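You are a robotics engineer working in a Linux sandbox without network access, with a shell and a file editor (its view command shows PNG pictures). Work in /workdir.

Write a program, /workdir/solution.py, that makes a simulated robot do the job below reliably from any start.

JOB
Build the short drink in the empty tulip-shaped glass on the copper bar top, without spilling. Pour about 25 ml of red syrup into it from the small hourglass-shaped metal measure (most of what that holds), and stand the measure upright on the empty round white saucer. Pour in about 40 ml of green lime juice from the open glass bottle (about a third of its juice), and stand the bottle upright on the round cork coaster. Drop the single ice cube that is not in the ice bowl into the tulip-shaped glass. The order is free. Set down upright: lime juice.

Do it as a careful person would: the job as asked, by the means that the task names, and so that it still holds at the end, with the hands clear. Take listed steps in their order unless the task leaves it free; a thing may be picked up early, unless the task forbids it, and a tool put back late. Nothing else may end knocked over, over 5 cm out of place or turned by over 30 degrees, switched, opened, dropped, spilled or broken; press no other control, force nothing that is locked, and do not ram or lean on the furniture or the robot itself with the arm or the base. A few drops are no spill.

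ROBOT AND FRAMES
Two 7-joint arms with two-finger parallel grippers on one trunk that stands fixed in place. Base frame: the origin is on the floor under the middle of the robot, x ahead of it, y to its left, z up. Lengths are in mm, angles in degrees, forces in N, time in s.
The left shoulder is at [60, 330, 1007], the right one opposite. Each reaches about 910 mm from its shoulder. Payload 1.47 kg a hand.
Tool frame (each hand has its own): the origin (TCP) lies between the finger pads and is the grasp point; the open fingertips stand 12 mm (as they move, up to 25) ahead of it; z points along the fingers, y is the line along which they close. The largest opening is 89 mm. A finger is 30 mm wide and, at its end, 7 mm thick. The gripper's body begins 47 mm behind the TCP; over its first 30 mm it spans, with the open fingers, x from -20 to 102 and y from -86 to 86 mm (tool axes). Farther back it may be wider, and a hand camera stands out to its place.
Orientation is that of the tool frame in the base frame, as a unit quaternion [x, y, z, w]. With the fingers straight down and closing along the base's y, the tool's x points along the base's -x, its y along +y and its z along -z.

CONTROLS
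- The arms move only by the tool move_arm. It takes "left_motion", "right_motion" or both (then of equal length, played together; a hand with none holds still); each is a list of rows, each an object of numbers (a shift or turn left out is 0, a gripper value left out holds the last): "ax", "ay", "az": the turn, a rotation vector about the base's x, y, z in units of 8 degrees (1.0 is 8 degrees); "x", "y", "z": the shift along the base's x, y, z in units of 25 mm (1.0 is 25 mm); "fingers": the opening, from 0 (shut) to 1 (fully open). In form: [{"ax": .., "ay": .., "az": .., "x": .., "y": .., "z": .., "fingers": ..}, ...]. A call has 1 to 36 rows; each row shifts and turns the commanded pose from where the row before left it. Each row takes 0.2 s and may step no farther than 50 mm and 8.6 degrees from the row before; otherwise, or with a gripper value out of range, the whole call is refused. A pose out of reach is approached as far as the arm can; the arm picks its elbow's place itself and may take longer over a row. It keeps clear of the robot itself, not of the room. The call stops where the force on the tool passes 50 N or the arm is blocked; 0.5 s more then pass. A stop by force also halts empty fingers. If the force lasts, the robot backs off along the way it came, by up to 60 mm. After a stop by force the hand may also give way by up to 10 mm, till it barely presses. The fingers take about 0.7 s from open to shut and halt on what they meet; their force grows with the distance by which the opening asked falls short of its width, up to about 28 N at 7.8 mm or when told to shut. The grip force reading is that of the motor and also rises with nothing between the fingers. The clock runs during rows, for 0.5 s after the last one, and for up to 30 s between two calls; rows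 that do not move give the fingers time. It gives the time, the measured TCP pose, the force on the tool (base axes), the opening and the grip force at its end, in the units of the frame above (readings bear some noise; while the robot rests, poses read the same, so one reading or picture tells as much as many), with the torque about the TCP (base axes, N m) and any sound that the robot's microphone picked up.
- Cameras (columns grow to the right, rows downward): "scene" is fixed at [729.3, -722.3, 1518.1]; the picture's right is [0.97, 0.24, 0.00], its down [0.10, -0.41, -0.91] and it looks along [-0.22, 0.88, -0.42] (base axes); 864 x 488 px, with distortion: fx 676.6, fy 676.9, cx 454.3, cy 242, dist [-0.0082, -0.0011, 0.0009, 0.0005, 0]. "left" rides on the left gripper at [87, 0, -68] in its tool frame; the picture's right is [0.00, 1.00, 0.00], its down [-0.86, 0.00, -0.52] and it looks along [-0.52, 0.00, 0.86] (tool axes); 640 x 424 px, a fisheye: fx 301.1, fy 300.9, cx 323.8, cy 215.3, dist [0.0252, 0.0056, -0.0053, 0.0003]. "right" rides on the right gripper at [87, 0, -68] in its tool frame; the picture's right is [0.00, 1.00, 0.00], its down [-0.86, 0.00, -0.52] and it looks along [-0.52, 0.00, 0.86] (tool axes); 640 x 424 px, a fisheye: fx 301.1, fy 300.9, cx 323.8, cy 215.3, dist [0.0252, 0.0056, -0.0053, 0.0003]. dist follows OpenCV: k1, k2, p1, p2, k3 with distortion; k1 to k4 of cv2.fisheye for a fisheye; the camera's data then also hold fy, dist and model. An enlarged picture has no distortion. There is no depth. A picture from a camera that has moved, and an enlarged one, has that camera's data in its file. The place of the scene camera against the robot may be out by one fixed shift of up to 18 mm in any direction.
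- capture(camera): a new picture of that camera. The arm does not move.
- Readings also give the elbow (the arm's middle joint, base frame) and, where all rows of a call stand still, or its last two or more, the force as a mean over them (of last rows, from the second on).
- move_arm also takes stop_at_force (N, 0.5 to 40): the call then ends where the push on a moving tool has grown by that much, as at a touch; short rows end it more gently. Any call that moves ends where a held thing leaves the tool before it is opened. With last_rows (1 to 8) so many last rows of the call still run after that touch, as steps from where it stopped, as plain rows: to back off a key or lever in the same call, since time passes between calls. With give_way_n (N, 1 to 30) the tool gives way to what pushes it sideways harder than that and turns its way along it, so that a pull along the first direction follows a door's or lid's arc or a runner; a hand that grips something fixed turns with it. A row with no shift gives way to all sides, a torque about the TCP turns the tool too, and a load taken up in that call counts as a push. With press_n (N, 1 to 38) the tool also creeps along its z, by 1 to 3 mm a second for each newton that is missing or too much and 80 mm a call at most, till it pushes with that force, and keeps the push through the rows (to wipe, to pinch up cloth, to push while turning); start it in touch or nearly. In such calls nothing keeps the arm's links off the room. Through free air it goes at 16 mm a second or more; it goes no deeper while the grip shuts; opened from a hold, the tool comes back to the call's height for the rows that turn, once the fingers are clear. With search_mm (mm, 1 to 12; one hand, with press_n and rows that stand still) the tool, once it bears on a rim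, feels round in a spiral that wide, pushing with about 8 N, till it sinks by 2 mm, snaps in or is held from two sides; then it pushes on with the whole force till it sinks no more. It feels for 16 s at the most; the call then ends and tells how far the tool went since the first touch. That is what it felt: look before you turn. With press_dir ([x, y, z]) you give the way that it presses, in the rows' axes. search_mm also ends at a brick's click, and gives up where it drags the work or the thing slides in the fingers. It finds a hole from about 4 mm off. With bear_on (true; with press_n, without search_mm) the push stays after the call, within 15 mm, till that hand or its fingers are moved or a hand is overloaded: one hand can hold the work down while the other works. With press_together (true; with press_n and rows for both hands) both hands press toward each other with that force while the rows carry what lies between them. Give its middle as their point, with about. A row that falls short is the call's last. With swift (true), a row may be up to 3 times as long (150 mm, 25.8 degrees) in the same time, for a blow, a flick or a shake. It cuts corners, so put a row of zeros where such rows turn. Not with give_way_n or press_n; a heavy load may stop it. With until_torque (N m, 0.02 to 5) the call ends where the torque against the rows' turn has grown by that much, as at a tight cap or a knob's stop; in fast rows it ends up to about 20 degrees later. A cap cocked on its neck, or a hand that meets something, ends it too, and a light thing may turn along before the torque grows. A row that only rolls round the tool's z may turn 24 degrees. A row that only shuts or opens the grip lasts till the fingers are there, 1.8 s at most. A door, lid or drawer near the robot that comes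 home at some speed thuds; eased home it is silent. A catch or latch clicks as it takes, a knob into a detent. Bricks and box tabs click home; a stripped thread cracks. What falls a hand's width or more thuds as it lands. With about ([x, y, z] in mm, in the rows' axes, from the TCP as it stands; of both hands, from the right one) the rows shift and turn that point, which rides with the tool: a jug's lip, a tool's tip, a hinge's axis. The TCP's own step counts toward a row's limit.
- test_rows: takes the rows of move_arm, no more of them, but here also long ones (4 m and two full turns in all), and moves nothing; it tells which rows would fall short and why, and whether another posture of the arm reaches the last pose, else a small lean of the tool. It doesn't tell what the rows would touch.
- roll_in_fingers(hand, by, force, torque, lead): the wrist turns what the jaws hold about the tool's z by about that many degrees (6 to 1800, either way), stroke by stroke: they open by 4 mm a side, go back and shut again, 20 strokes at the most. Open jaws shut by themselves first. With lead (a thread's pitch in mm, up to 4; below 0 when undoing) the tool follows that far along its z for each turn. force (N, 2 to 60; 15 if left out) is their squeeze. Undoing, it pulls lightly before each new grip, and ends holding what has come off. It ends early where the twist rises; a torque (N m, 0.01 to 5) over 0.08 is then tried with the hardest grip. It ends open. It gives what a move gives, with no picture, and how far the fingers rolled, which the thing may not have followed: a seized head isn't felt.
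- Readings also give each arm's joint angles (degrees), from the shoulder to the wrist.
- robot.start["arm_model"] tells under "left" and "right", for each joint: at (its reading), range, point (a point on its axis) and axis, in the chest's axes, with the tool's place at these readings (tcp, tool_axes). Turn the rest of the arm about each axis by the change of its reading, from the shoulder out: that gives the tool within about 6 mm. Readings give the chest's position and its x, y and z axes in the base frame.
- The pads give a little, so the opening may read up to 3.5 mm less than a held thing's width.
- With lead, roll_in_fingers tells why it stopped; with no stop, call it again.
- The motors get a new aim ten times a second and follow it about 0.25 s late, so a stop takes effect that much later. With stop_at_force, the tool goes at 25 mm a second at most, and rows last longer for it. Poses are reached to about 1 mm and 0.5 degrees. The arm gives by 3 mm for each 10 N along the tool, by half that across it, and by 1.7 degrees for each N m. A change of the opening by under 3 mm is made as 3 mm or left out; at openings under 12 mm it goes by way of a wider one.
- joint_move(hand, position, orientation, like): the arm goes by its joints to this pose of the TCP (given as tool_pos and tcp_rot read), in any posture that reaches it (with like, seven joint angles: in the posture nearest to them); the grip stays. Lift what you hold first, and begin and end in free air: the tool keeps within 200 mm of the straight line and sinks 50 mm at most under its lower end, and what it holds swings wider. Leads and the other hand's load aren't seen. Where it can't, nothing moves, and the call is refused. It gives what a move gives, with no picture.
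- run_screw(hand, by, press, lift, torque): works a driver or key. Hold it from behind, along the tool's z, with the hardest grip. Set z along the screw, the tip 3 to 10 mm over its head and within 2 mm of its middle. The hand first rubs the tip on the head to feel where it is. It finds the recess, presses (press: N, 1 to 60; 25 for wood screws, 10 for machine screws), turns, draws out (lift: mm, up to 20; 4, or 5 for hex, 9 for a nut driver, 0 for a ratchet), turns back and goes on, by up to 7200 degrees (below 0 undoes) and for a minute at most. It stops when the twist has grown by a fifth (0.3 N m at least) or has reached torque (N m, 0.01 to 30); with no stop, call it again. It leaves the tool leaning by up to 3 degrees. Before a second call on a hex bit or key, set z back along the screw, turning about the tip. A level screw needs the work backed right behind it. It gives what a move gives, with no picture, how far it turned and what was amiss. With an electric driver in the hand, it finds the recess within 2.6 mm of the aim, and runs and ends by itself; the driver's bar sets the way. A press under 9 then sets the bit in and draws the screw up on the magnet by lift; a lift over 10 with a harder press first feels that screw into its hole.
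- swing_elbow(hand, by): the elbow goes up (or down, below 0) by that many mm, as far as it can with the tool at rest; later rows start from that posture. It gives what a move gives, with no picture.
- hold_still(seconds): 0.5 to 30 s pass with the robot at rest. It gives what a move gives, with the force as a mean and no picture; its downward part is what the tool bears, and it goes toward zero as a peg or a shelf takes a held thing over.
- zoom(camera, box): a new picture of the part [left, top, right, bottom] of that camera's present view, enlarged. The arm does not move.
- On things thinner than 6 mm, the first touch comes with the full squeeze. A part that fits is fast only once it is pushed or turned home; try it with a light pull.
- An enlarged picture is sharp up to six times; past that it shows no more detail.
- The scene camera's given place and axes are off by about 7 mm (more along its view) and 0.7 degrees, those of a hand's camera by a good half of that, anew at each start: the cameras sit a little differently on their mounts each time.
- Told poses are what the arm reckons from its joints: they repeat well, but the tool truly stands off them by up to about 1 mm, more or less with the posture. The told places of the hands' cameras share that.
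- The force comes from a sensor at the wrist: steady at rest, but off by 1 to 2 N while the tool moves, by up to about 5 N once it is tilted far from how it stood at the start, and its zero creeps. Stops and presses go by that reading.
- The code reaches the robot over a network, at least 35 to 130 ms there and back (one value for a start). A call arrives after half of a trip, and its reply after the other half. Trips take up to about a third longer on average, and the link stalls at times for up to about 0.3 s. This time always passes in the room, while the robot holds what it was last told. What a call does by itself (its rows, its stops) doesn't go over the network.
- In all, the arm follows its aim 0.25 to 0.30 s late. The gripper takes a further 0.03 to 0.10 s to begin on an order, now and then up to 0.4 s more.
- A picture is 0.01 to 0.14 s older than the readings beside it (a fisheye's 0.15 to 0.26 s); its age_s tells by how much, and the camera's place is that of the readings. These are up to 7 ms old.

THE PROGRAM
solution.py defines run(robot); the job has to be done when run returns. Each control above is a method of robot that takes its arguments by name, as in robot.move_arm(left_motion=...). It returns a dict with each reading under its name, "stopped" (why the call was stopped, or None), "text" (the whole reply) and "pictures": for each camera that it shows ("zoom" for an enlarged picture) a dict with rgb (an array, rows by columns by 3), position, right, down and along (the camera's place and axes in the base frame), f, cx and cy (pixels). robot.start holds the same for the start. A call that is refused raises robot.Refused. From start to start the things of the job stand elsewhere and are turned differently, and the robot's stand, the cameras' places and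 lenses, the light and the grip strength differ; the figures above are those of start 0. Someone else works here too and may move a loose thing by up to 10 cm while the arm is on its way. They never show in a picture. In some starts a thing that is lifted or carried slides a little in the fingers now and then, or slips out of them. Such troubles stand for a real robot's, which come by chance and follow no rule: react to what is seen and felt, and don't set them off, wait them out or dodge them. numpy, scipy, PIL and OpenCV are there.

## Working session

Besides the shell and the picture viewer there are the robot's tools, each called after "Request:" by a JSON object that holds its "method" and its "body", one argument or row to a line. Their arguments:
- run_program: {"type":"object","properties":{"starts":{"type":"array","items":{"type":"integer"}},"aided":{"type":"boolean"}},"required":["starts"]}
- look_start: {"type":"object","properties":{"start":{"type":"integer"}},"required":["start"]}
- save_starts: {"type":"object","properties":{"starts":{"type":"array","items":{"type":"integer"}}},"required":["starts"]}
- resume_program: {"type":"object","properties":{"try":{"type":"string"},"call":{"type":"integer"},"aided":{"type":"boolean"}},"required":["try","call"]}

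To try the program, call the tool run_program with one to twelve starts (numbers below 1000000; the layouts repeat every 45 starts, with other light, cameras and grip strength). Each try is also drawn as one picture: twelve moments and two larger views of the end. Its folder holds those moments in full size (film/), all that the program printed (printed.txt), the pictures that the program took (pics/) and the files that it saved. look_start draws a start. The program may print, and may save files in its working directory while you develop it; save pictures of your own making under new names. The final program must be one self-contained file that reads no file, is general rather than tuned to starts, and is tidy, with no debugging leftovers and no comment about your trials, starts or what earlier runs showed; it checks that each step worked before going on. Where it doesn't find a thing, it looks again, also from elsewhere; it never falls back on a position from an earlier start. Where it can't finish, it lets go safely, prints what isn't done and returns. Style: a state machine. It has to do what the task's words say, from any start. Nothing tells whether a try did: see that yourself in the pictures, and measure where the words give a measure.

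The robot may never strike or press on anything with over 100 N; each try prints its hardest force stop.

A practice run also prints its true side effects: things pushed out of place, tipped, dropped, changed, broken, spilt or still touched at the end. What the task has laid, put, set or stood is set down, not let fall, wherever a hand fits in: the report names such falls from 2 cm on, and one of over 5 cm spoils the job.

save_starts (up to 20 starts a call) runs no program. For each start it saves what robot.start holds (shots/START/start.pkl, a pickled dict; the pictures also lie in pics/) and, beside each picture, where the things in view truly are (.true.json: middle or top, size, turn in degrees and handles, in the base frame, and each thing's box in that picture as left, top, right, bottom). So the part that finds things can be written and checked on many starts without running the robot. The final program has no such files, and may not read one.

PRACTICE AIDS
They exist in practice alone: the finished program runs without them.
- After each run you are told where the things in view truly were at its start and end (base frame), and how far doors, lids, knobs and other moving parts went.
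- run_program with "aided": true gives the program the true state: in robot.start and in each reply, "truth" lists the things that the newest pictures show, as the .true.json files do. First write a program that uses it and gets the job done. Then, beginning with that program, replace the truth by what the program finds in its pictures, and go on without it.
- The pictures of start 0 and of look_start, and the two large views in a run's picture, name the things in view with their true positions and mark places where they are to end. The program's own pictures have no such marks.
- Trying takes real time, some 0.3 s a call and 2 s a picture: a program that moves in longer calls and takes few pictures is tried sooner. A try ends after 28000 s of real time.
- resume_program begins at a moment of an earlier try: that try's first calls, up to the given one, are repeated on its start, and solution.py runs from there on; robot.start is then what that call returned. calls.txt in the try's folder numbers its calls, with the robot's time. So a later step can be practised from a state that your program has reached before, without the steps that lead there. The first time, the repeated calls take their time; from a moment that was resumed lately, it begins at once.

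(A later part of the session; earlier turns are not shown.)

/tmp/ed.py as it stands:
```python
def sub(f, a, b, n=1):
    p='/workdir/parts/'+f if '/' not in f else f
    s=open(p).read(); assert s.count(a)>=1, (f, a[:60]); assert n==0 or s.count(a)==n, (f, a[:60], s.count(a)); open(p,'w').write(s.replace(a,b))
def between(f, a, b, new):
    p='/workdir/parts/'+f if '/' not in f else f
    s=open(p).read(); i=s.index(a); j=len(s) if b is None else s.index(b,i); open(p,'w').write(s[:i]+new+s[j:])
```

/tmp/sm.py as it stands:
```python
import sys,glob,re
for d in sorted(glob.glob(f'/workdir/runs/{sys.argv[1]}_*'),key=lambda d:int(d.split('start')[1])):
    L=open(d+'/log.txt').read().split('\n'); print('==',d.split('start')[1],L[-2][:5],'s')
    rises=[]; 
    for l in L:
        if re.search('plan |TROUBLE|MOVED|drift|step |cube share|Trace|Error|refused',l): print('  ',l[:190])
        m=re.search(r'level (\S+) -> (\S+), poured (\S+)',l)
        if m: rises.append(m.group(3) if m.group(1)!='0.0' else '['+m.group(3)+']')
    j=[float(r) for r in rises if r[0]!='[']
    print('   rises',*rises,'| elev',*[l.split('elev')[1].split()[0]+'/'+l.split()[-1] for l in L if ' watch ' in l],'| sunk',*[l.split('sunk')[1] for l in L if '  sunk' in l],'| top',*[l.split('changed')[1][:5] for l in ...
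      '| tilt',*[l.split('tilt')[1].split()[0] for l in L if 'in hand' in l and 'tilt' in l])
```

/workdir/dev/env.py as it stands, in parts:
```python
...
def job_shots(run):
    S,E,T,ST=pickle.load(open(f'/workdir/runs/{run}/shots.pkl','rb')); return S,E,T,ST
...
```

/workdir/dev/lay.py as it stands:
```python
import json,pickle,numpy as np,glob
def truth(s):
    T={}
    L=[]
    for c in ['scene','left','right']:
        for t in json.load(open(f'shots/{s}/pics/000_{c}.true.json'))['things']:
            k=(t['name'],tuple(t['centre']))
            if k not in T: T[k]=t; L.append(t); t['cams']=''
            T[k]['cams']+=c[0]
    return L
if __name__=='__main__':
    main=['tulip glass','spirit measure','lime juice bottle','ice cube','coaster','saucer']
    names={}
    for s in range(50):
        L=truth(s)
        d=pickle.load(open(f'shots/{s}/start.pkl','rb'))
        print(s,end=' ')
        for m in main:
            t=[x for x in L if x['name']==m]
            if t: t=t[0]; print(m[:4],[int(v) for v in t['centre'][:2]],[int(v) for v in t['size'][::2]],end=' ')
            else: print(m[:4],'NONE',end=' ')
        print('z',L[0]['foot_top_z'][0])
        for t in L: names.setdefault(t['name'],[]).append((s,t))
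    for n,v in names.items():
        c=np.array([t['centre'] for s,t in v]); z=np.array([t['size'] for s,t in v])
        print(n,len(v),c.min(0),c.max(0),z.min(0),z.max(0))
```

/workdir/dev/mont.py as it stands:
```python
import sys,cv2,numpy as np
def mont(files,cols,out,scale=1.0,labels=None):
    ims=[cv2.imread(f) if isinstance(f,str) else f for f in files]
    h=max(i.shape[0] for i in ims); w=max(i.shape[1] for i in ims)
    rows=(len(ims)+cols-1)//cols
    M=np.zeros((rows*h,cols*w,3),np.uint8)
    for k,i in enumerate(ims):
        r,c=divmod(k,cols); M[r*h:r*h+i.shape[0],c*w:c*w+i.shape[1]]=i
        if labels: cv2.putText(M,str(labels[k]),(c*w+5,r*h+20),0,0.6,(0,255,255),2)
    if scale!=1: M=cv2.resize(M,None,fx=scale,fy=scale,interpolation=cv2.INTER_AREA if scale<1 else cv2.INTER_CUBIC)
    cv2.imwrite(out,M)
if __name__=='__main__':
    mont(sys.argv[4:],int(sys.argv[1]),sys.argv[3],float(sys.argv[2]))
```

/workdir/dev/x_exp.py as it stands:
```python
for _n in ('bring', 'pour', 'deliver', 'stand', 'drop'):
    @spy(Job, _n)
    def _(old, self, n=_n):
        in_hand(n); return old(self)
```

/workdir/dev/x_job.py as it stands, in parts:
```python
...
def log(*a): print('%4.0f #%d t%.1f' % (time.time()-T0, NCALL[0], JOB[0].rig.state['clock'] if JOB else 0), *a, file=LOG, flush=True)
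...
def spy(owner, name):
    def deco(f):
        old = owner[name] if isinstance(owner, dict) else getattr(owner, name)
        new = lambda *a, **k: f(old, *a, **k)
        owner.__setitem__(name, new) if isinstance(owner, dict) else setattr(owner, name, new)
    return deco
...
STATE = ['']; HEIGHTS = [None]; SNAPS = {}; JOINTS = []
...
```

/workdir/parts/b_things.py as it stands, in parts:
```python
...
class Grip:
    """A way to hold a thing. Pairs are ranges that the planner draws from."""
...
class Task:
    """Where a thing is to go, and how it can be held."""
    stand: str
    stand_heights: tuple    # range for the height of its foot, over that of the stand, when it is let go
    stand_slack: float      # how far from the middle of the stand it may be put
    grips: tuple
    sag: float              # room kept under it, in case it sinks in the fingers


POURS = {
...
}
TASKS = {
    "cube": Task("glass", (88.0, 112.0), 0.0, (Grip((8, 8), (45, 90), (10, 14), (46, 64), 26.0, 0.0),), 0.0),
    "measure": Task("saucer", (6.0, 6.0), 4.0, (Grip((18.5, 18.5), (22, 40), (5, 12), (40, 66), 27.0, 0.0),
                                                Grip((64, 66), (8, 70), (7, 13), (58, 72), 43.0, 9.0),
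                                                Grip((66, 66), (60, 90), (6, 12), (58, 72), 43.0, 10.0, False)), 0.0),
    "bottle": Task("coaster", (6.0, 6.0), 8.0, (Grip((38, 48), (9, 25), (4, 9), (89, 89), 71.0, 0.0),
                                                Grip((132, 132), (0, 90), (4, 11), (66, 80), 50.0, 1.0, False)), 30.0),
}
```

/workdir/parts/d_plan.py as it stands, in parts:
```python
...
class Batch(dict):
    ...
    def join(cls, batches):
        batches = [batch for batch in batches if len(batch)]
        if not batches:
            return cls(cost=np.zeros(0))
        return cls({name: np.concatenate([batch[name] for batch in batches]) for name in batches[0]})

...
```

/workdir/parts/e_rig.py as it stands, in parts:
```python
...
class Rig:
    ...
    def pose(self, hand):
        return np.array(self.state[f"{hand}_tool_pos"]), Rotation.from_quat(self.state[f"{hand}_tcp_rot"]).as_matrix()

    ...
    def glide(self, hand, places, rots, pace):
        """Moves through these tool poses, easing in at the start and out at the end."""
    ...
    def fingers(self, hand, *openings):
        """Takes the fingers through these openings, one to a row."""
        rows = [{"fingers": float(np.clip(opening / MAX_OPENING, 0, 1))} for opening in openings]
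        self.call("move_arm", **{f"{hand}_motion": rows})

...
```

Request:
{"method": "run_program", "body": {
  "starts": [82,88,89,74,83,66,50,53],
  "aided": true
}}

```text
start 82: the program ran to its end; ended at 430 s after 236 calls; force stops 0; side effects: none; picture: runs/047_start82/film.png
truly, at the start (base frame, mm): spirit measure middle [707.0, 145.0, 984.0], turned -150.0 degrees; tulip glass middle [474.0, -16.0, 995.0], turned 141.0 degrees; saucer middle [727.0, 335.0, 950.0], turned -162.0 degrees; lime juice bottle middle [459.0, 205.0, 1025.0], turned -147.0 degrees; coaster middle [600.0, 83.0, 943.0], turned 74.0 degrees; ice cube middle [422.0, 314.0, 952.0], turned -73.0 degrees; nozzle cap middle [525.0, -238.0, 1113.0], turned 90.0 degrees; juice cup middle [472.0, -132.0, 975.0], turned 90.0 degrees; tin lid middle [666.0, -106.0, 1085.0], turned 118.0 degrees; hibiscus syrup bottle middle [525.0, -238.0, 1021.0], turned 90.0 degrees; mint sprig middle [438.0, 440.0, 1106.0], turned 64.0 degrees; cocktail strainer middle [418.0, -221.0, 947.0], turned 90.0 degrees; tea tin middle [666.0, -106.0, 1015.0], turned 118.0 degrees; shaker tin middle [515.0, -370.0, 1027.0], turned 90.0 degrees; long mocktail middle [438.0, 440.0, 1018.0], turned 90.0 degrees; bottle cap middle [406.0, 566.0, 1106.0], turned 100.0 degrees
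truly, at the end (base frame, mm): spirit measure middle [726.0, 337.0, 990.0], turned -113.0 degrees; tulip glass middle [474.0, -16.0, 995.0], turned 141.0 degrees; saucer middle [727.0, 335.0, 950.0], turned -162.0 degrees; lime juice bottle middle [600.0, 82.0, 1030.0], turned 140.0 degrees; coaster middle [600.0, 83.0, 943.0], turned 74.0 degrees; nozzle cap middle [489.0, 536.0, 1113.0], turned 90.0 degrees; bottle cap middle [406.0, 566.0, 1106.0], turned 100.0 degrees; tin lid middle [627.0, 535.0, 1085.0], turned 59.0 degrees; steel straw middle [435.0, -730.0, 1043.0], turned 108.0 degrees; steel straw middle [440.0, -738.0, 1043.0], turned -38.0 degrees; tea carafe middle [460.0, -610.0, 1065.0], turned 90.0 degrees; mint sprig middle [438.0, 440.0, 1106.0], turned 64.0 degrees; steel straw middle [415.0, -760.0, 1044.0], turned -144.0 degrees; tea syrup bottle middle [489.0, 536.0, 1021.0], turned 90.0 degrees; glass bottle middle [406.0, 566.0, 1025.0], turned 100.0 degrees; straw pot middle [425.0, -745.0, 1002.0], turned 90.0 degrees

start 88: the program ran to its end; ended at 429 s after 239 calls; force stops 0; side effects: none; picture: runs/047_start88/film.png
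truly, at the start (base frame, mm): spirit measure middle [620.0, 327.0, 984.0], turned -132.0 degrees; tulip glass middle [501.0, -67.0, 995.0], turned -27.0 degrees; saucer middle [850.0, 202.0, 950.0], turned -47.0 degrees; lime juice bottle middle [549.0, 222.0, 1025.0], turned 169.0 degrees; coaster middle [677.0, 3.0, 943.0], turned -57.0 degrees; ice cube middle [494.0, 44.0, 952.0], turned 45.0 degrees; bottle cap middle [406.0, 516.0, 1106.0], turned 100.0 degrees; nozzle cap middle [489.0, 486.0, 1113.0], turned 90.0 degrees; mint sprig middle [438.0, 390.0, 1106.0], turned 64.0 degrees; glass bottle middle [406.0, 516.0, 1025.0], turned 100.0 degrees; nozzle cap middle [525.0, -288.0, 1113.0], turned 90.0 degrees; tea syrup bottle middle [489.0, 486.0, 1021.0], turned 90.0 degrees; long mocktail middle [438.0, 390.0, 1018.0], turned 90.0 degrees; juice cup middle [472.0, -182.0, 975.0], turned 90.0 degrees; lime middle [495.0, 641.0, 968.0], turned 93.0 degrees; hibiscus syrup bottle middle [525.0, -288.0, 1021.0], turned 90.0 degrees
truly, at the end (base frame, mm): spirit measure middle [850.0, 209.0, 990.0], turned 135.0 degrees; tulip glass middle [501.0, -67.0, 995.0], turned -27.0 degrees; saucer middle [850.0, 202.0, 950.0], turned -47.0 degrees; lime juice bottle middle [681.0, 3.0, 1030.0], turned 118.0 degrees; coaster middle [677.0, 3.0, 943.0], turned -57.0 degrees; ice cube middle [502.0, -71.0, 969.0], turned 45.0 degrees; bottle cap middle [406.0, 516.0, 1106.0], turned 100.0 degrees; nozzle cap middle [489.0, 486.0, 1113.0], turned 90.0 degrees; tea carafe middle [460.0, -660.0, 1065.0], turned 90.0 degrees; tin lid middle [627.0, 485.0, 1085.0], turned 59.0 degrees; steel straw middle [435.0, -780.0, 1043.0], turned 108.0 degrees; steel straw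 middle [440.0, -788.0, 1043.0], turned -38.0 degrees; steel straw middle [415.0, -810.0, 1044.0], turned -144.0 degrees; mint sprig middle [438.0, 390.0, 1106.0], turned 64.0 degrees; shaker top middle [450.0, -535.0, 1004.0], turned 90.0 degrees; highball glass middle [630.0, -635.0, 1018.0], turned 90.0 degrees
truly, parts that move: tea cupboard drawer slides from 0 (shut) to 475 (open) mm: 0 at the start, 0 to 0 on the way, 0 at the end

start 89: the program ran to its end; ended at 442 s after 244 calls; force stops 0; side effects: none; picture: runs/047_start89/film.png
truly, at the start (base frame, mm): spirit measure middle [516.0, 224.0, 984.0], turned -25.0 degrees; tulip glass middle [520.0, 117.0, 995.0], turned 106.0 degrees; saucer middle [834.0, 357.0, 950.0], turned 29.0 degrees; lime juice bottle middle [417.0, 221.0, 1025.0], turned 73.0 degrees; coaster middle [841.0, 50.0, 943.0], turned -100.0 degrees; ice cube middle [515.0, -89.0, 952.0], turned -175.0 degrees; mint sprig middle [438.0, 390.0, 1106.0], turned 64.0 degrees; juice cup middle [472.0, -182.0, 975.0], turned 90.0 degrees; nozzle cap middle [525.0, -288.0, 1113.0], turned 90.0 degrees; tin lid middle [666.0, -156.0, 1085.0], turned 118.0 degrees; hibiscus syrup bottle middle [525.0, -288.0, 1021.0], turned 90.0 degrees; bottle cap middle [406.0, 516.0, 1106.0], turned 100.0 degrees; long mocktail middle [438.0, 390.0, 1018.0], turned 90.0 degrees; cocktail strainer middle [418.0, -271.0, 947.0], turned 90.0 degrees; nozzle cap middle [489.0, 486.0, 1113.0], turned 90.0 degrees
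truly, at the end (base frame, mm): spirit measure middle [834.0, 361.0, 990.0], turned 103.0 degrees; tulip glass middle [520.0, 117.0, 995.0], turned 106.0 degrees; saucer middle [834.0, 357.0, 950.0], turned 29.0 degrees; lime juice bottle middle [840.0, 50.0, 1030.0], turned 41.0 degrees; coaster middle [841.0, 50.0, 943.0], turned -100.0 degrees; ice cube middle [523.0, 120.0, 970.0], turned 21.0 degrees; bottle cap middle [406.0, 516.0, 1106.0], turned 100.0 degrees; nozzle cap middle [489.0, 486.0, 1113.0], turned 90.0 degrees; tea carafe middle [460.0, -660.0, 1065.0], turned 90.0 degrees; tin lid middle [627.0, 485.0, 1085.0], turned 59.0 degrees; steel straw middle [435.0, -780.0, 1043.0], turned 108.0 degrees; steel straw middle [440.0, -788.0, 1043.0], turned -38.0 degrees; steel straw middle [414.0, -810.0, 1044.0], turned -144.0 degrees; mint sprig middle [438.0, 390.0, 1106.0], turned 64.0 degrees; shaker top middle [450.0, -535.0, 1004.0], turned 90.0 degrees; highball glass middle [630.0, -635.0, 1018.0], turned 90.0 degrees

start 74: the program ran to its end; ended at 414 s after 239 calls; force stops 0; side effects: none; picture: runs/047_start74/film.png
truly, at the start (base frame, mm): spirit measure middle [382.0, 141.0, 984.0], turned -33.0 degrees; tulip glass middle [457.0, -48.0, 995.0], turned 167.0 degrees; saucer middle [715.0, 280.0, 950.0], turned -123.0 degrees; lime juice bottle middle [518.0, 259.0, 1025.0], turned 41.0 degrees; coaster middle [686.0, 10.0, 943.0], turned -66.0 degrees; ice cube middle [503.0, 103.0, 952.0], turned -158.0 degrees; mint sprig middle [438.0, 390.0, 1106.0], turned 64.0 degrees; nozzle cap middle [525.0, -288.0, 1113.0], turned 90.0 degrees; juice cup middle [472.0, -182.0, 975.0], turned 90.0 degrees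; hibiscus syrup bottle middle [525.0, -288.0, 1021.0], turned 90.0 degrees; cocktail strainer middle [418.0, -271.0, 947.0], turned 90.0 degrees; long mocktail middle [438.0, 390.0, 1018.0], turned 90.0 degrees; tin lid middle [666.0, -156.0, 1085.0], turned 118.0 degrees; bottle cap middle [406.0, 516.0, 1106.0], turned 100.0 degrees; nozzle cap middle [489.0, 486.0, 1113.0], turned 90.0 degrees; tea tin middle [666.0, -156.0, 1015.0], turned 118.0 degrees
truly, at the end (base frame, mm): spirit measure middle [713.0, 281.0, 990.0], turned -21.0 degrees; tulip glass middle [457.0, -48.0, 995.0], turned 167.0 degrees; saucer middle [715.0, 280.0, 950.0], turned -123.0 degrees; lime juice bottle middle [685.0, 9.0, 1030.0], turned -17.0 degrees; coaster middle [686.0, 10.0, 943.0], turned -66.0 degrees; ice cube middle [453.0, -51.0, 973.0], turned -169.0 degrees; bottle cap middle [406.0, 516.0, 1106.0], turned 100.0 degrees; nozzle cap middle [489.0, 486.0, 1113.0], turned 90.0 degrees; tea carafe middle [460.0, -660.0, 1065.0], turned 90.0 degrees; tin lid middle [627.0, 485.0, 1085.0], turned 59.0 degrees; steel straw middle [435.0, -780.0, 1043.0], turned 108.0 degrees; mint sprig middle [438.0, 390.0, 1106.0], turned 64.0 degrees; shaker top middle [450.0, -535.0, 1004.0], turned 90.0 degrees; highball glass middle [630.0, -635.0, 1018.0], turned 90.0 degrees; tea syrup bottle middle [489.0, 486.0, 1021.0], turned 90.0 degrees; lime middle [495.0, 641.0, 968.0], turned 93.0 degrees

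start 83: the program ran to its end; ended at 422 s after 238 calls; force stops 0; side effects: none; picture: runs/047_start83/film.png
truly, at the start (base frame, mm): spirit measure middle [500.0, 312.0, 984.0], turned 105.0 degrees; tulip glass middle [554.0, 26.0, 995.0], turned -125.0 degrees; saucer middle [857.0, 338.0, 950.0], turned -103.0 degrees; lime juice bottle middle [435.0, 83.0, 1025.0], turned 103.0 degrees; coaster middle [862.0, 80.0, 943.0], turned -158.0 degrees; ice cube middle [531.0, 227.0, 952.0], turned -24.0 degrees; mint sprig middle [438.0, 390.0, 1106.0], turned 64.0 degrees; tin lid middle [666.0, -156.0, 1085.0], turned 118.0 degrees; nozzle cap middle [525.0, -288.0, 1113.0], turned 90.0 degrees; juice cup middle [472.0, -182.0, 975.0], turned 90.0 degrees; long mocktail middle [438.0, 390.0, 1018.0], turned 90.0 degrees; tea tin middle [666.0, -156.0, 1015.0], turned 118.0 degrees; bottle cap middle [406.0, 516.0, 1106.0], turned 100.0 degrees; hibiscus syrup bottle middle [525.0, -288.0, 1021.0], turned 90.0 degrees; nozzle cap middle [489.0, 486.0, 1113.0], turned 90.0 degrees; cocktail strainer middle [418.0, -271.0, 947.0], turned 90.0 degrees
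truly, at the end (base frame, mm): spirit measure middle [851.0, 335.0, 990.0], turned 36.0 degrees; tulip glass middle [554.0, 26.0, 995.0], turned -125.0 degrees; saucer middle [857.0, 338.0, 950.0], turned -103.0 degrees; lime juice bottle middle [864.0, 79.0, 1030.0], turned 32.0 degrees; coaster middle [862.0, 80.0, 943.0], turned -158.0 degrees; bottle cap middle [406.0, 516.0, 1106.0], turned 100.0 degrees; nozzle cap middle [489.0, 486.0, 1113.0], turned 90.0 degrees; tea carafe middle [460.0, -660.0, 1065.0], turned 90.0 degrees; tin lid middle [627.0, 485.0, 1085.0], turned 59.0 degrees; steel straw middle [440.0, -788.0, 1043.0], turned -38.0 degrees; steel straw middle [415.0, -810.0, 1044.0], turned -144.0 degrees; mint sprig middle [438.0, 390.0, 1106.0], turned 64.0 degrees; shaker top middle [450.0, -535.0, 1004.0], turned 90.0 degrees; highball glass middle [630.0, -635.0, 1018.0], turned 90.0 degrees; tea syrup bottle middle [489.0, 486.0, 1021.0], turned 90.0 degrees; glass bottle middle [406.0, 516.0, 1025.0], turned 100.0 degrees

start 66: the program ran to its end; ended at 415 s after 235 calls; force stops 0; side effects: none; picture: runs/047_start66/film.png
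truly, at the start (base frame, mm): spirit measure middle [781.0, 357.0, 984.0], turned 59.0 degrees; tulip glass middle [556.0, 251.0, 995.0], turned 58.0 degrees; saucer middle [767.0, 502.0, 950.0], turned -167.0 degrees; lime juice bottle middle [567.0, 509.0, 1025.0], turned 55.0 degrees; coaster middle [889.0, 218.0, 943.0], turned -42.0 degrees; ice cube middle [436.0, 126.0, 952.0], turned -128.0 degrees; nozzle cap middle [525.0, -88.0, 1113.0], turned 90.0 degrees; juice cup middle [472.0, 18.0, 975.0], turned 90.0 degrees; hibiscus syrup bottle middle [525.0, -88.0, 1021.0], turned 90.0 degrees; cocktail strainer middle [418.0, -71.0, 947.0], turned 90.0 degrees; mint sprig middle [438.0, 590.0, 1106.0], turned 64.0 degrees; shaker tin middle [515.0, -220.0, 1027.0], turned 90.0 degrees; tin lid middle [666.0, 44.0, 1085.0], turned 118.0 degrees; long mocktail middle [438.0, 590.0, 1018.0], turned 90.0 degrees; shaker top middle [450.0, -335.0, 1004.0], turned 90.0 degrees; tea tin middle [666.0, 44.0, 1015.0], turned 118.0 degrees
truly, at the end (base frame, mm): spirit measure middle [768.0, 501.0, 990.0], turned 49.0 degrees; tulip glass middle [556.0, 251.0, 995.0], turned 58.0 degrees; saucer middle [767.0, 502.0, 950.0], turned -167.0 degrees; lime juice bottle middle [890.0, 217.0, 1030.0], turned 4.0 degrees; coaster middle [889.0, 218.0, 943.0], turned -42.0 degrees; ice cube middle [553.0, 253.0, 974.0], turned -66.0 degrees; nozzle cap middle [489.0, 686.0, 1113.0], turned 90.0 degrees; mint sprig middle [438.0, 590.0, 1106.0], turned 64.0 degrees; bottle cap middle [406.0, 716.0, 1106.0], turned 100.0 degrees; tin lid middle [627.0, 685.0, 1085.0], turned 59.0 degrees; steel straw middle [440.0, -588.0, 1043.0], turned -38.0 degrees; steel straw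 middle [414.0, -610.0, 1044.0], turned -144.0 degrees; steel straw middle [435.0, -580.0, 1043.0], turned 108.0 degrees; tea syrup bottle middle [489.0, 686.0, 1021.0], turned 90.0 degrees; ice cube middle [450.0, -746.0, 1007.0], turned 144.0 degrees; glass bottle middle [406.0, 716.0, 1025.0], turned 100.0 degrees
truly, parts that move: tea cupboard drawer slides from 0 (shut) to 475 (open) mm: 0 at the start, 0 to 0 on the way, 0 at the end

start 50: the program ran to its end; ended at 446 s after 233 calls; force stops 0; side effects: none; picture: runs/047_start50/film.png
truly, at the start (base frame, mm): spirit measure middle [620.0, -82.0, 984.0], turned -73.0 degrees; tulip glass middle [391.0, -484.0, 995.0], turned 21.0 degrees; saucer middle [874.0, -120.0, 950.0], turned -37.0 degrees; lime juice bottle middle [455.0, -184.0, 1025.0], turned 141.0 degrees; coaster middle [679.0, -237.0, 943.0], turned 176.0 degrees; ice cube middle [527.0, -478.0, 952.0], turned -72.0 degrees; bottle cap middle [406.0, 116.0, 1106.0], turned 100.0 degrees; lime middle [495.0, 241.0, 968.0], turned 93.0 degrees; nozzle cap middle [489.0, 86.0, 1113.0], turned 90.0 degrees; glass bottle middle [406.0, 116.0, 1025.0], turned 100.0 degrees; garnish plate middle [531.0, 243.0, 951.0], turned 92.0 degrees; mint sprig middle [438.0, -10.0, 1106.0], turned 64.0 degrees; tea syrup bottle middle [489.0, 86.0, 1021.0], turned 90.0 degrees; ginger slice middle [583.0, 215.0, 947.0], turned 33.0 degrees; juice cup middle [472.0, -582.0, 975.0], turned 90.0 degrees; ginger slice middle [612.0, 241.0, 947.0], turned 66.0 degrees
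truly, at the end (base frame, mm): spirit measure middle [875.0, -120.0, 990.0], turned -123.0 degrees; tulip glass middle [391.0, -484.0, 995.0], turned 21.0 degrees; saucer middle [874.0, -120.0, 950.0], turned -37.0 degrees; lime juice bottle middle [681.0, -235.0, 1030.0], turned 61.0 degrees; coaster middle [679.0, -237.0, 943.0], turned 176.0 degrees; nozzle cap middle [525.0, -688.0, 1113.0], turned 90.0 degrees; tin lid middle [666.0, -556.0, 1085.0], turned 118.0 degrees; hibiscus syrup bottle middle [525.0, -688.0, 1021.0], turned 90.0 degrees; shaker tin middle [515.0, -820.0, 1027.0], turned 90.0 degrees; juice cup middle [472.0, -582.0, 975.0], turned 90.0 degrees; tea tin middle [666.0, -556.0, 1015.0], turned 118.0 degrees; cocktail strainer middle [418.0, -671.0, 947.0], turned 90.0 degrees; cardamom jar middle [665.0, -775.0, 1000.0], turned 90.0 degrees

start 53: the program ran to its end; ended at 435 s after 235 calls; force stops 0; side effects: none; picture: runs/047_start53/film.png
truly, at the start (base frame, mm): spirit measure middle [668.0, 279.0, 984.0], turned 142.0 degrees; tulip glass middle [403.0, 0.0, 995.0], turned 76.0 degrees; saucer middle [835.0, 270.0, 950.0], turned 104.0 degrees; lime juice bottle middle [471.0, 204.0, 1025.0], turned -42.0 degrees; coaster middle [875.0, 45.0, 943.0], turned 134.0 degrees; ice cube middle [531.0, 61.0, 952.0], turned -74.0 degrees; mint sprig middle [438.0, 340.0, 1106.0], turned 64.0 degrees; bottle cap middle [406.0, 466.0, 1106.0], turned 100.0 degrees; nozzle cap middle [489.0, 436.0, 1113.0], turned 90.0 degrees; long mocktail middle [438.0, 340.0, 1018.0], turned 90.0 degrees; juice cup middle [472.0, -232.0, 975.0], turned 90.0 degrees; nozzle cap middle [525.0, -338.0, 1113.0],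 turned 90.0 degrees; glass bottle middle [406.0, 466.0, 1025.0], turned 100.0 degrees; tea syrup bottle middle [489.0, 436.0, 1021.0], turned 90.0 degrees; tin lid middle [666.0, -206.0, 1085.0], turned 118.0 degrees; hibiscus syrup bottle middle [525.0, -338.0, 1021.0], turned 90.0 degrees
truly, at the end (base frame, mm): spirit measure middle [827.0, 269.0, 990.0], turned 108.0 degrees; tulip glass middle [403.0, 0.0, 995.0], turned 76.0 degrees; saucer middle [835.0, 270.0, 950.0], turned 104.0 degrees; lime juice bottle middle [876.0, 46.0, 1030.0], turned -68.0 degrees; coaster middle [875.0, 45.0, 943.0], turned 134.0 degrees; bottle cap middle [406.0, 466.0, 1106.0], turned 100.0 degrees; tea carafe middle [460.0, -710.0, 1065.0], turned 90.0 degrees; nozzle cap middle [489.0, 436.0, 1113.0], turned 90.0 degrees; shaker top middle [450.0, -585.0, 1004.0], turned 90.0 degrees; steel straw middle [435.0, -830.0, 1043.0], turned 108.0 degrees; steel straw middle [440.0, -838.0, 1043.0], turned -38.0 degrees; tin lid middle [627.0, 435.0, 1085.0], turned 59.0 degrees; steel straw middle [415.0, -860.0, 1044.0], turned -144.0 degrees; highball glass middle [630.0, -685.0, 1018.0], turned 90.0 degrees; shaker tin middle [515.0, -470.0, 1027.0], turned 90.0 degrees; lime middle [495.0, 591.0, 968.0], turned 93.0 degrees
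```

```bash
cd /workdir; python3 /tmp/sm.py 047; cat runs/047_*/printed.txt | head -20; grep -h "level" runs/047_start82/log.txt
```

```text
== 50 1415  s
    425 #93 t106.2    plan mRP>S w27 p28 c5.6 | bRP>S w71 p13 c5.9 | cR>S w26 p45 c3.6
    804 #153 t292.0    step left to [ 28.8 -35.8 -32.4 121.1  63.7  95.6 -92.2] got [ -4.1 -28.4 -13.  120.2  74.3 111.6 -97.6] off 95
   rises [26.8] 0.0 5.4 19.8 32.2 37.3 | elev 29/0.00 35/0.25 30/0.00 34/0.38 34/0.00 | sunk  3.7 true -0.2 | top  1.00 | min match 0.28 | tilt 1 0 1 1 1 0 0 1 0 0
== 53 1438  s
    445 #95 t108.7    plan mLP>S w27 p38 c7.7 | bLP>S w71 p18 c6.2 | cR>S w26 p53 c3.9
   rises [27.1] 0.0 5.7 22.3 36.9 | elev 35/0.00 34/0.12 29/0.00 37/0.38 29/0.00 | sunk  -0.1 true 0.1 | top  0.49 | min match 0.3 | tilt 0 0 0 12 0 0 0 0 0 0
== 66 1421  s
    449 #93 t103.7    plan mLP>S w27 p33 c4.9 | bLP>S w71 p17 c6.3 | cL>S w26 p47 c3.7
   rises [28.6] 0.0 8.2 18.6 35.2 45.1 | elev 28/0.00 35/0.50 36/0.00 36/0.50 40/0.00 | sunk  0.2 true -0.6 | top  0.74 | min match 0.3 | tilt 1 1 1 1 0 0 0 0 1 1
== 74 1381  s
    441 #96 t100.7    plan mLP>S w27 p37 c4.7 | bLP>S w71 p14 c5.5 | cL>S w26 p46 c3.6
   rises [25.2] 0.0 5.4 17.4 34.3 42.2 | elev 38/0.00 38/0.38 38/0.00 42/0.62 37/0.00 | sunk  -1.0 true -0.4 | top  0.56 | min match 0.28 | tilt 1 1 2 2 0 0 0 0 0 0
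== 82 1421  s
    444 #95 t106.1    plan mLP>S w27 p36 c5.0 | bLP>S w71 p18 c6.4 | cR>S w26 p51 c3.5
   rises [24.3] 0.0 7.6 21.1 36.1 42.0 | elev 36/0.12 30/0.25 37/0.19 40/0.38 41/0.00 | sunk  -0.5 true -0.0 | top  0.58 | min match 0.3 | tilt 0 0 0 0 0 0 0 0 1 0
== 83 1458  s
    456 #96 t104.8    plan mLP>S w27 p37 c5.7 | bLP>S w71 p17 c5.7 | cR>S w26 p50 c3.5
   1427 #224 t403.5    step left to [ 62.3 -25.9 -93.   87.9  57.8 105.9 -92.4] got [  64.9  -19.1 -102.    87.1   64.   111.7  -94.8] off 35
   rises [27.7] 0.0 7.7 20.1 36.3 41.2 | elev 34/0.00 33/0.38 35/0.00 34/0.38 40/0.00 | sunk  0.0 true 0.2 | top  0.55 | min match 0.32 | tilt 0 0 3 6 1 0 0 1 0 1
== 88 1383  s
    421 #92 t103.3    plan mLP>S w43 p59 c16.4 | bLP>S w71 p18 c5.9 | cL>S w26 p50 c3.6
   rises [24.0] 0.0 10.9 28.0 37.9 | elev 41/0.19 42/0.00 42/0.06 31/0.50 43/0.25 | sunk  -3.8 true -0.1 | top  0.66 | min match 0.25 | tilt 1 1 2 2 0 0 1 1 0 0
== 89 1498  s
    495 #95 t100.7    plan cL>[617 320] w26 p85 c1.6 | mLP>S w43 p55 c14.3 | bLP>S w71 p17 c6.2 | cL>S w26 p47 c3.2
   rises [24.0] 0.0 6.6 26.3 34.3 39.0 | elev 37/0.00 40/0.00 35/0.00 43/0.50 40/0.00 | sunk  -0.5 true -0.6 | top  0.63 | min match 0.3 | tilt 1 0 1 2 3 3 0 0 1 1 0 0
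 602 #116 t181.2    level 0.0 -> 19.9, poured 24.3 ml, was due 25.0
 870 #164 t285.8    level 20.2 -> 20.2, poured 0.0 ml, was due 40.0
 970 #168 t293.5    level 20.2 -> 22.6, poured 7.6 ml, was due 40.0
1057 #172 t301.5    level 22.6 -> 26.9, poured 21.1 ml, was due 32.4
1141 #176 t309.6    level 26.9 -> 31.9, poured 36.1 ml, was due 18.9
1207 #180 t317.8    level 31.9 -> 33.9, poured 42.0 ml, was due 3.9
```

```bash
cd /workdir && export OMP_NUM_THREADS=1 OPENBLAS_NUM_THREADS=1; sed -n 12,27p runs/047_start53/log.txt; sed -n 12,27p runs/047_start83/log.txt; grep -h "in hand stand" runs/04[3-7]*/log.txt | awk '{printf "%s/%s ", $8, $(NF-2)}'; cat > /tmp/st.py <<'E'
exec(open('/workdir/dev/env.py').read())
ims=[]
for run in sys.argv[1:]:
    S,E,T,ST=job_shots(run)
    for s in [s for s in S if s['state']=='stand' and s['hold'][0]=='measure']: ims.append(s['rgb'][...,::-1])
mont(ims,2,'view/a.png')
E
python3 /tmp/st.py 047_start53 047_start83
```

```text
 482 #103 t153.6    in hand bring tilt 0 middle off [-0.9  1.3 -0.4] w 27.6 F 27
 482 #103 t153.6 BRING measure left width 27.6
 560 #107 t176.1    in hand pour tilt 0 middle off [-0.9  0.9 -0.4] w 27.6 F 27
 560 #107 t176.1 POUR measure left width 27.6
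 584 #111 t183.5    watch right away 677 elev 35 from -108 hidden 0.00
 586 #112 t183.5    confirm glass match 0.36 off [-1.8 -4.3] err [-1.2 -2.5]
 632 #118 t192.6    level 0.0 -> 20.8, poured 27.1 ml, was due 25.0
 644 #122 t199.3    in hand deliver tilt 0 middle off [-0.5  0.8 -0.9] w 27.6 F 27
 644 #122 t199.3 DELIVER measure left width 27.6
 695 #126 t222.7    in hand stand tilt 12 middle off [1.1 1.  5.3] w 26.4 F 24
 695 #126 t222.7 STAND measure left width 26.4
 726 #131 t230.9    watch right away 825 elev 34 from -108 hidden 0.12
 729 #132 t230.9    confirm saucer match 0.53 off [-0.5 -1.8] err [-1.1  0.7]
 780 #138 t243.5    lowered [-0.1 -0.6  5.2]
 796 #142 t249.0    confirm measure match 0.30 off [-2.9 -2.7] err [0.5 1.1]
 802 #143 t252.6 TAKE
 499 #108 t155.3    in hand bring tilt 0 middle off [ 0.  -0.1  0.9] w 27.5 F 27
 499 #108 t155.3 BRING measure left width 27.5
 587 #112 t178.5    in hand pour tilt 0 middle off [ 0.1 -0.2  0.2] w 27.5 F 27
 587 #112 t178.5 POUR measure left width 27.5
 609 #116 t185.5    watch right away 674 elev 34 from -95 hidden 0.00
 611 #117 t185.5    confirm glass match 0.43 off [ 0.3 -2.8] err [-1.9 -2.8]
 657 #123 t194.2    level 0.0 -> 21.0, poured 27.7 ml, was due 25.0
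 668 #126 t199.5    in hand deliver tilt 3 middle off [-0.6  0.4  0.3] w 27.2 F 25
 668 #126 t199.5 DELIVER measure left width 27.2
 708 #129 t218.2    in hand stand tilt 6 middle off [-0.4  0.7  0.7] w 26.9 F 24
 708 #129 t218.2 STAND measure left width 26.9
 723 #133 t225.1    watch right away 723 elev 33 from -126 hidden 0.38
 725 #134 t225.1    confirm saucer match 0.54 off [-1.1 -2. ] err [-3.3 -2. ]
 749 #138 t235.5    lowered [-0.2  0.1  2.2]
 766 #142 t241.0    confirm measure match 0.32 off [-4.9 -3.7] err [-1.1 -0.7]
 786 #149 t252.4 TAKE
1/28.3 0/68.9 2/26.5 2/68.4 0/49.2 6/26.5 0/69.2 5/26.4 1/69.6 1/27.6 0/68.5 0/27.7 0/68.4 0/27.7 2/68.3 11/27.6 3/68.4 19/25.5 4/68.4 0/28.3 1/69.3 0/27.9 1/27.5 2/68.4 1/28.1 0/70.8 1/28.3 0/70.3 4/26.0 0/70.4 0/28.5 0/70.6 0/70.0 0/27.5 0/28.1 0/69.5 1/27.1 0/69.2 1/29.1 0/70.8 4/27.5 0/69.1 5/27.2 0/70.8 2/27.4 2/68.4 1/28.3 0/69.7 1/27.7 0/69.8 7/41.3 1/70.1 0/41.6 0/68.4 1/28.0 1/68.3 12/26.4 0/68.4 1/27.6 0/70.5 2/28.0 0/70.8 0/28.4 0/69.2 6/26.9 1/68.3 2/42.0 1/68.5 0/26.0 3/43.2 1/70.0 
```

View /workdir/view/a.png

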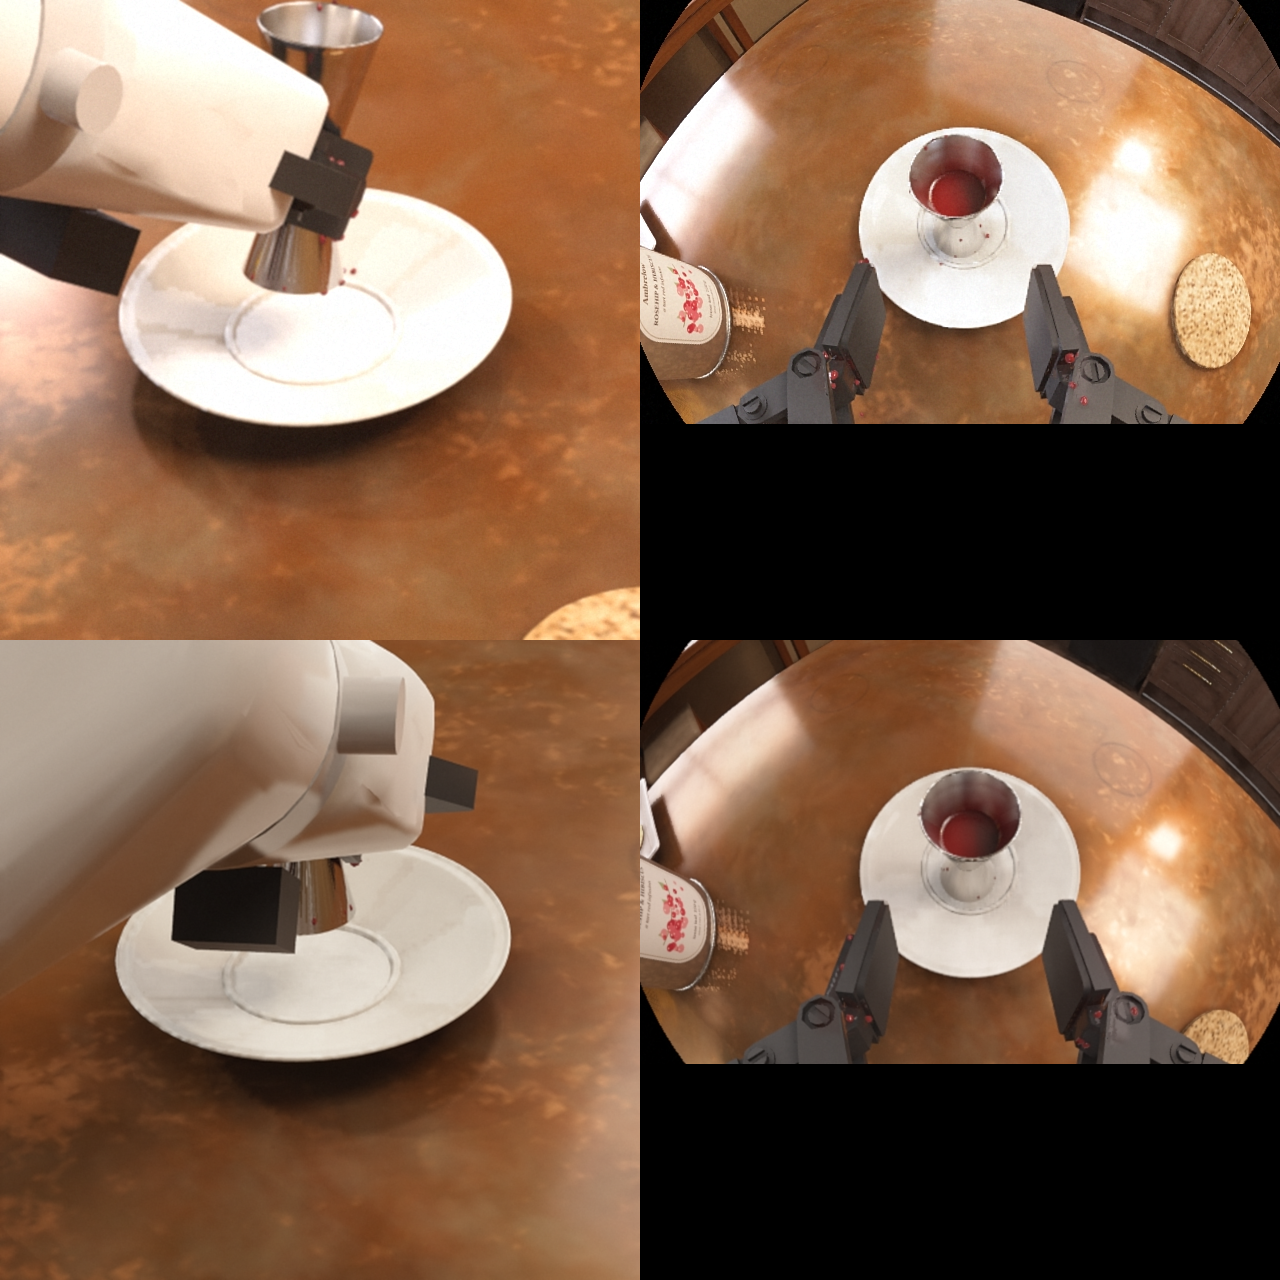

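```bash
cd /workdir && export OMP_NUM_THREADS=1 OPENBLAS_NUM_THREADS=1; python3 - <<'E'
import glob,re
R=[]
for f in sorted(glob.glob('runs/04[3-7]*/log.txt')+glob.glob('runs/036*/log.txt')):
    L=open(f).read().split('\n'); p=None; seq=[]
    for i,l in enumerate(L):
        m=re.search(r'm[LR]P>\S+.*? w(\d+) p(\d+)',l)
        if m: p=int(m.group(2)),int(m.group(1))
        if 'in hand' in l and 'measure' in L[i+1]:
            m=re.search(r'tilt (\d+) middle off (.*) w (\S+)',l); seq.append((int(m.group(1)),m.group(3),m.group(2)))
    if seq: R.append((p[1],p[0],f[5:16],' '.join('%d/%s'%s[:2] for s in seq),seq[-1][2]))
for r in sorted(R): print(*r)
E
```

```text
27 25 046_start32 1/27.5 0/27.5 0/28.1 0/28.1 0/28.1 0/28.1 [ 0.9 -0.   1.6]
27 27 045_start34 0/28.5 0/28.5 1/28.5 0/28.5 [-0.4  0.6  1.2]
27 27 046_start42 1/27.7 0/27.7 1/27.7 1/27.7 [ 0.1 -0.2  0.1]
27 28 046_start41 0/28.8 0/28.8 1/28.3 1/28.3 [ 2.  -0.3  1.5]
27 28 047_start50 1/28.3 0/28.0 1/28.0 1/28.0 [1.1 0.3 0.9]
27 29 045_start33 0/27.9 2/26.4 3/26.4 4/26.0 [-1.   0.3  0.8]
27 32 043_start19 0/28.1 2/26.5 3/26.5 2/26.5 [-1.9 -1.7  0.6]
27 32 043_start20 1/28.8 2/26.9 2/26.9 6/26.5 [-1.9 -0.3  1.8]
27 32 044_start35 0/28.3 0/28.3 1/28.3 0/28.3 0/27.9 0/27.9 [-0.1  0.2  1.5]
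27 32 046_start36 0/27.1 0/27.1 1/27.1 1/27.1 [-0.3 -0.5 -1.4]
27 33 044_start26 0/28.0 0/27.7 0/27.7 0/27.7 [-0.4  0.  -0.6]
27 33 047_start66 1/28.1 1/28.1 1/28.1 1/27.6 [-1.3  2.2  0.2]
27 34 043_start21 0/28.4 0/28.4 0/28.1 5/26.4 [-0.  -0.7  1.5]
27 34 045_start30 0/28.3 1/28.3 2/28.1 1/28.1 [ 0.5 -0.9  1.8]
27 36 043_start22 1/27.6 1/27.6 0/27.6 1/27.6 [-0.5 -0.8 -0. ]
27 36 045_start31 1/28.3 0/28.3 1/28.3 1/28.3 [1.6 0.7 2. ]
27 36 047_start82 0/28.8 0/28.8 0/28.8 0/28.4 [0.9 0.5 1.3]
27 37 043_start24 0/27.7 0/27.7 0/27.7 0/27.7 [0.3 0.2 1.1]
27 37 046_start38 1/28.0 0/28.0 0/28.0 4/27.5 [-0.1  0.9  1.8]
27 37 047_start74 1/28.4 1/28.4 2/28.0 2/28.0 [0.  0.1 2.2]
27 37 047_start83 0/27.5 0/27.5 3/27.2 6/26.9 [-0.4  0.7  0.7]
27 38 046_start40 0/28.4 1/28.4 0/28.4 2/27.4 [-0.3 -0.2  2.5]
27 38 047_start53 0/27.6 0/27.6 0/27.6 12/26.4 [1.1 1.  5.3]
27 39 044_start27 10/30.0 11/27.6 10/27.6 11/27.6 [-1.4 -0.1  5.6]
27 39 044_start29 0/27.5 3/27.3 8/26.7 19/25.5 [ 3.  -0.2  9.9]
27 39 045_start28 0/27.9 0/27.9 0/27.5 1/27.5 [-0.4  0.3 -0.3]
27 39 046_start37 0/29.1 0/29.1 0/29.1 1/29.1 [ 1.9 -0.5  2.3]
27 40 043_start14 1/28.9 0/28.9 0/28.3 1/28.3 [-0.2 -0.6 -1.8]
27 40 046_start39 0/28.8 0/28.8 5/27.2 5/27.2 [-0.2 -0.5  1.7]
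43 45 046_start44 1/42.8 1/42.8 0/41.6 0/41.6 0/41.6 0/41.6 [-0.7 -0.6  0.5]
43 55 047_start89 1/43.6 2/43.2 3/43.2 3/43.2 [ 0.4 -2.5  0.4]
43 57 046_start43 1/43.5 1/43.5 3/43.2 7/41.3 [1.  5.  1.3]
43 59 047_start88 1/43.2 1/42.5 2/42.0 2/42.0 [ 0.7 -1.2  1.1]
```

```bash
cd /workdir && export OMP_NUM_THREADS=1 OPENBLAS_NUM_THREADS=1; cat > /tmp/e3.py <<'E'
exec(open('/tmp/ed.py').read())
between('b_things.py','TASKS = {',None,'''TASKS = {
    "cube": Task("glass", (88.0, 112.0), 0.0, 0.0, (
        Grip((8, 8), (45, 90), (10, 14), (46, 64), 26.0, 0.0),)),
    "measure": Task("saucer", (6.0, 6.0), 4.0, 0.0, (
        Grip((18.5, 18.5), (22, 32), (5, 12), (40, 66), 27.0, 0.0),             # by the waist
        Grip((18.5, 18.5), (32, 40), (5, 12), (40, 66), 27.0, 3.0),             # steeper, where it may come to lean
        Grip((64, 66), (8, 70), (7, 13), (58, 72), 43.0, 10.0),                 # by the rim
        Grip((66, 66), (60, 90), (6, 12), (58, 72), 43.0, 11.0, False))),
    "bottle": Task("coaster", (6.0, 6.0), 8.0, 30.0, (
        Grip((38, 48), (9, 25), (4, 9), (89, 89), 71.0, 0.0),                   # by the body
        Grip((132, 132), (0, 90), (4, 11), (66, 80), 50.0, 1.0, False))),       # by the neck
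}
''')
sub('b_things.py','''    grips: tuple
    sag: float              # room kept under it, in case it sinks in the fingers
''','''    sag: float              # room kept under it, in case it sinks in the fingers
    grips: tuple
''')
E
python3 /tmp/e3.py; cat dev/offreal.py; (python3 dev/offreal.py 29 27 38 40 39 14 > /tmp/o1.txt 2>&1 &  python3 dev/offreal.py 37 28 43 44 32 22 > /tmp/o2.txt 2>&1; wait); cat /tmp/o1.txt /tmp/o2.txt
```

```text
args=[int(a) for a in __import__('sys').argv[1:]]
exec(open('/workdir/dev/env.py').read())
from lay import truth
arms=arms_of(pickle.load(open(f'/workdir/shots/0/start.pkl','rb')))
def mint(s): return np.array([t for t in truth(s%45) if t['name']=='mint sprig'][0]['centre'][:2])
MAPS=[f for f in sorted(glob.glob('/workdir/runs/044*/heights9*.npy'))]
def show(mv): return ' | '.join(f"{m.name[0]}{m.hand[0].upper()}{'P' if m.pours else ''}>{'S' if m.spot is None else m.spot[:2].astype(int)} w{m.plan['width'][0]:.0f} p{m.plan['pitch'][0]:.0f} c{m.plan['cost'][0]:.1f}" for m in mv or [])
def real_room(s,k=0):
    f=MAPS[(s+k)%len(MAPS)]; src=int(f.split('start')[1].split('/')[0]); off=(mint(s)-mint(src))/4
    H=np.load(f).astype(np.float32); H=cv2.warpAffine(H,np.array([[1,0,off[1]],[0,1,off[0]]]),H.shape[::-1],flags=cv2.INTER_NEAREST)
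    L=truth(s%45); at={k:on_table([t for t in L if t['name']==v][0]['centre'][:2]) for k,v in NAMES.items()}
    parked=pickle.load(open(f.replace('heights','plan').replace('npy','pkl'),'rb'))[2][0]
    return Room(Room.field_of(H),at,[t for t in L if t['name']=='ice cube'][0]['yaw']),parked
for s in args:
    room,parked=real_room(s); t0=time.time()
    for tier,effort in enumerate((1.,2.,2.5)):
        mv=plan_moves(arms,room,parked,{'measure':25,'bottle':40},set(TASKS),effort)
        if mv: break
        room=room.eased(4.)
    print(f'{s:2d} tier {tier}',show(mv),'%.0fs'%(time.time()-t0),flush=True)
29 tier 0 mLP>S w27 p22 c5.1 | bLP>S w71 p11 c6.0 | cR>S w26 p48 c3.7 25s
27 tier 0 mLP>S w27 p28 c5.7 | bRP>S w71 p18 c5.7 | cL>S w26 p55 c3.6 23s
38 tier 0 mLP>S w27 p31 c5.8 | bLP>S w71 p20 c5.5 | cR>S w26 p60 c3.5 22s
40 tier 0 mLP>S w27 p29 c4.7 | bLP>S w71 p18 c5.5 | cR>S w26 p65 c4.0 24s
39 tier 0 mLP>S w27 p28 c5.4 | bLP>S w71 p11 c5.4 | cL>S w26 p61 c3.7 25s
14 tier 0 mLP>S w27 p31 c5.4 | bLP>S w71 p20 c6.5 | cR>S w26 p46 c3.6 28s
37 tier 0 mLP>S w27 p29 c6.5 | bLP>S w71 p18 c6.1 | cL>S w26 p47 c3.6 24s
28 tier 0 mLP>S w27 p31 c4.5 | bLP>S w71 p19 c7.1 | cL>S w26 p81 c8.7 20s
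43 tier 0 bR>[564 173] w71 p12 c1.1 | mLP>S w27 p27 c6.6 | bLP>S w71 p14 c5.8 | cL>S w26 p53 c3.5 47s
44 tier 0 mLP>S w43 p55 c14.8 | bRP>S w71 p18 c6.1 | cL>S w26 p62 c4.1 23s
32 tier 1 bR>[556 -92] w71 p15 c1.0 | mLP>S w27 p25 c17.9 | bLP>S w71 p17 c5.2 | cR>S w26 p45 c3.5 111s
22 tier 0 mLP>S w27 p29 c5.3 | bLP>S w71 p14 c11.6 | cL>S w26 p52 c3.3 19s
```

```bash
cd /workdir && grep -n "DELIVER\|TAKE\|PLAN" runs/047_start82/log.txt runs/047_start53/log.txt; cp dev/x_exp.py dev/x_hand.py; cat > dev/x_inj.py <<'E'
FROM = '047_start82', 0
ONCE = [True]
@spy(Hold, 'glide')
def _(old, self, places, rots, pace):
    if ONCE and self.name == 'cube' and STATE[0] == 'deliver' and len(places) == 2:
        ONCE.pop(); self.rig.glide(self.hand, [(places[0]+self.rig.pose(self.hand)[0])/2], rots[:1], pace)
        log('INJECT drop at', self.rig.pose(self.hand)[0]); self.rig.fingers(self.hand, 40, 40, 40, 0, 0, 0)
    return old(self, places, rots, pace)
E
```

```text
runs/047_start82/log.txt:8: 387 #95 t106.1 PLAN
runs/047_start82/log.txt:10: 444 #95 t106.1 TAKE
runs/047_start82/log.txt:20: 612 #119 t186.8 DELIVER measure left width 28.8
runs/047_start82/log.txt:27: 724 #140 t241.4 TAKE
runs/047_start82/log.txt:42:1254 #184 t327.4 DELIVER bottle left width 69.2
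runs/047_start82/log.txt:49:1345 #208 t377.5 TAKE
runs/047_start82/log.txt:52:1367 #217 t394.3 DELIVER cube right width 26.0
runs/047_start53/log.txt:8: 392 #95 t108.7 PLAN
runs/047_start53/log.txt:10: 445 #95 t108.7 TAKE
runs/047_start53/log.txt:20: 644 #122 t199.3 DELIVER measure left width 27.6
runs/047_start53/log.txt:27: 802 #143 t252.6 TAKE
runs/047_start53/log.txt:41:1259 #185 t338.9 DELIVER bottle left width 68.4
runs/047_start53/log.txt:48:1348 #202 t376.6 TAKE
runs/047_start53/log.txt:51:1370 #212 t394.0 DELIVER cube right width 26.0
```

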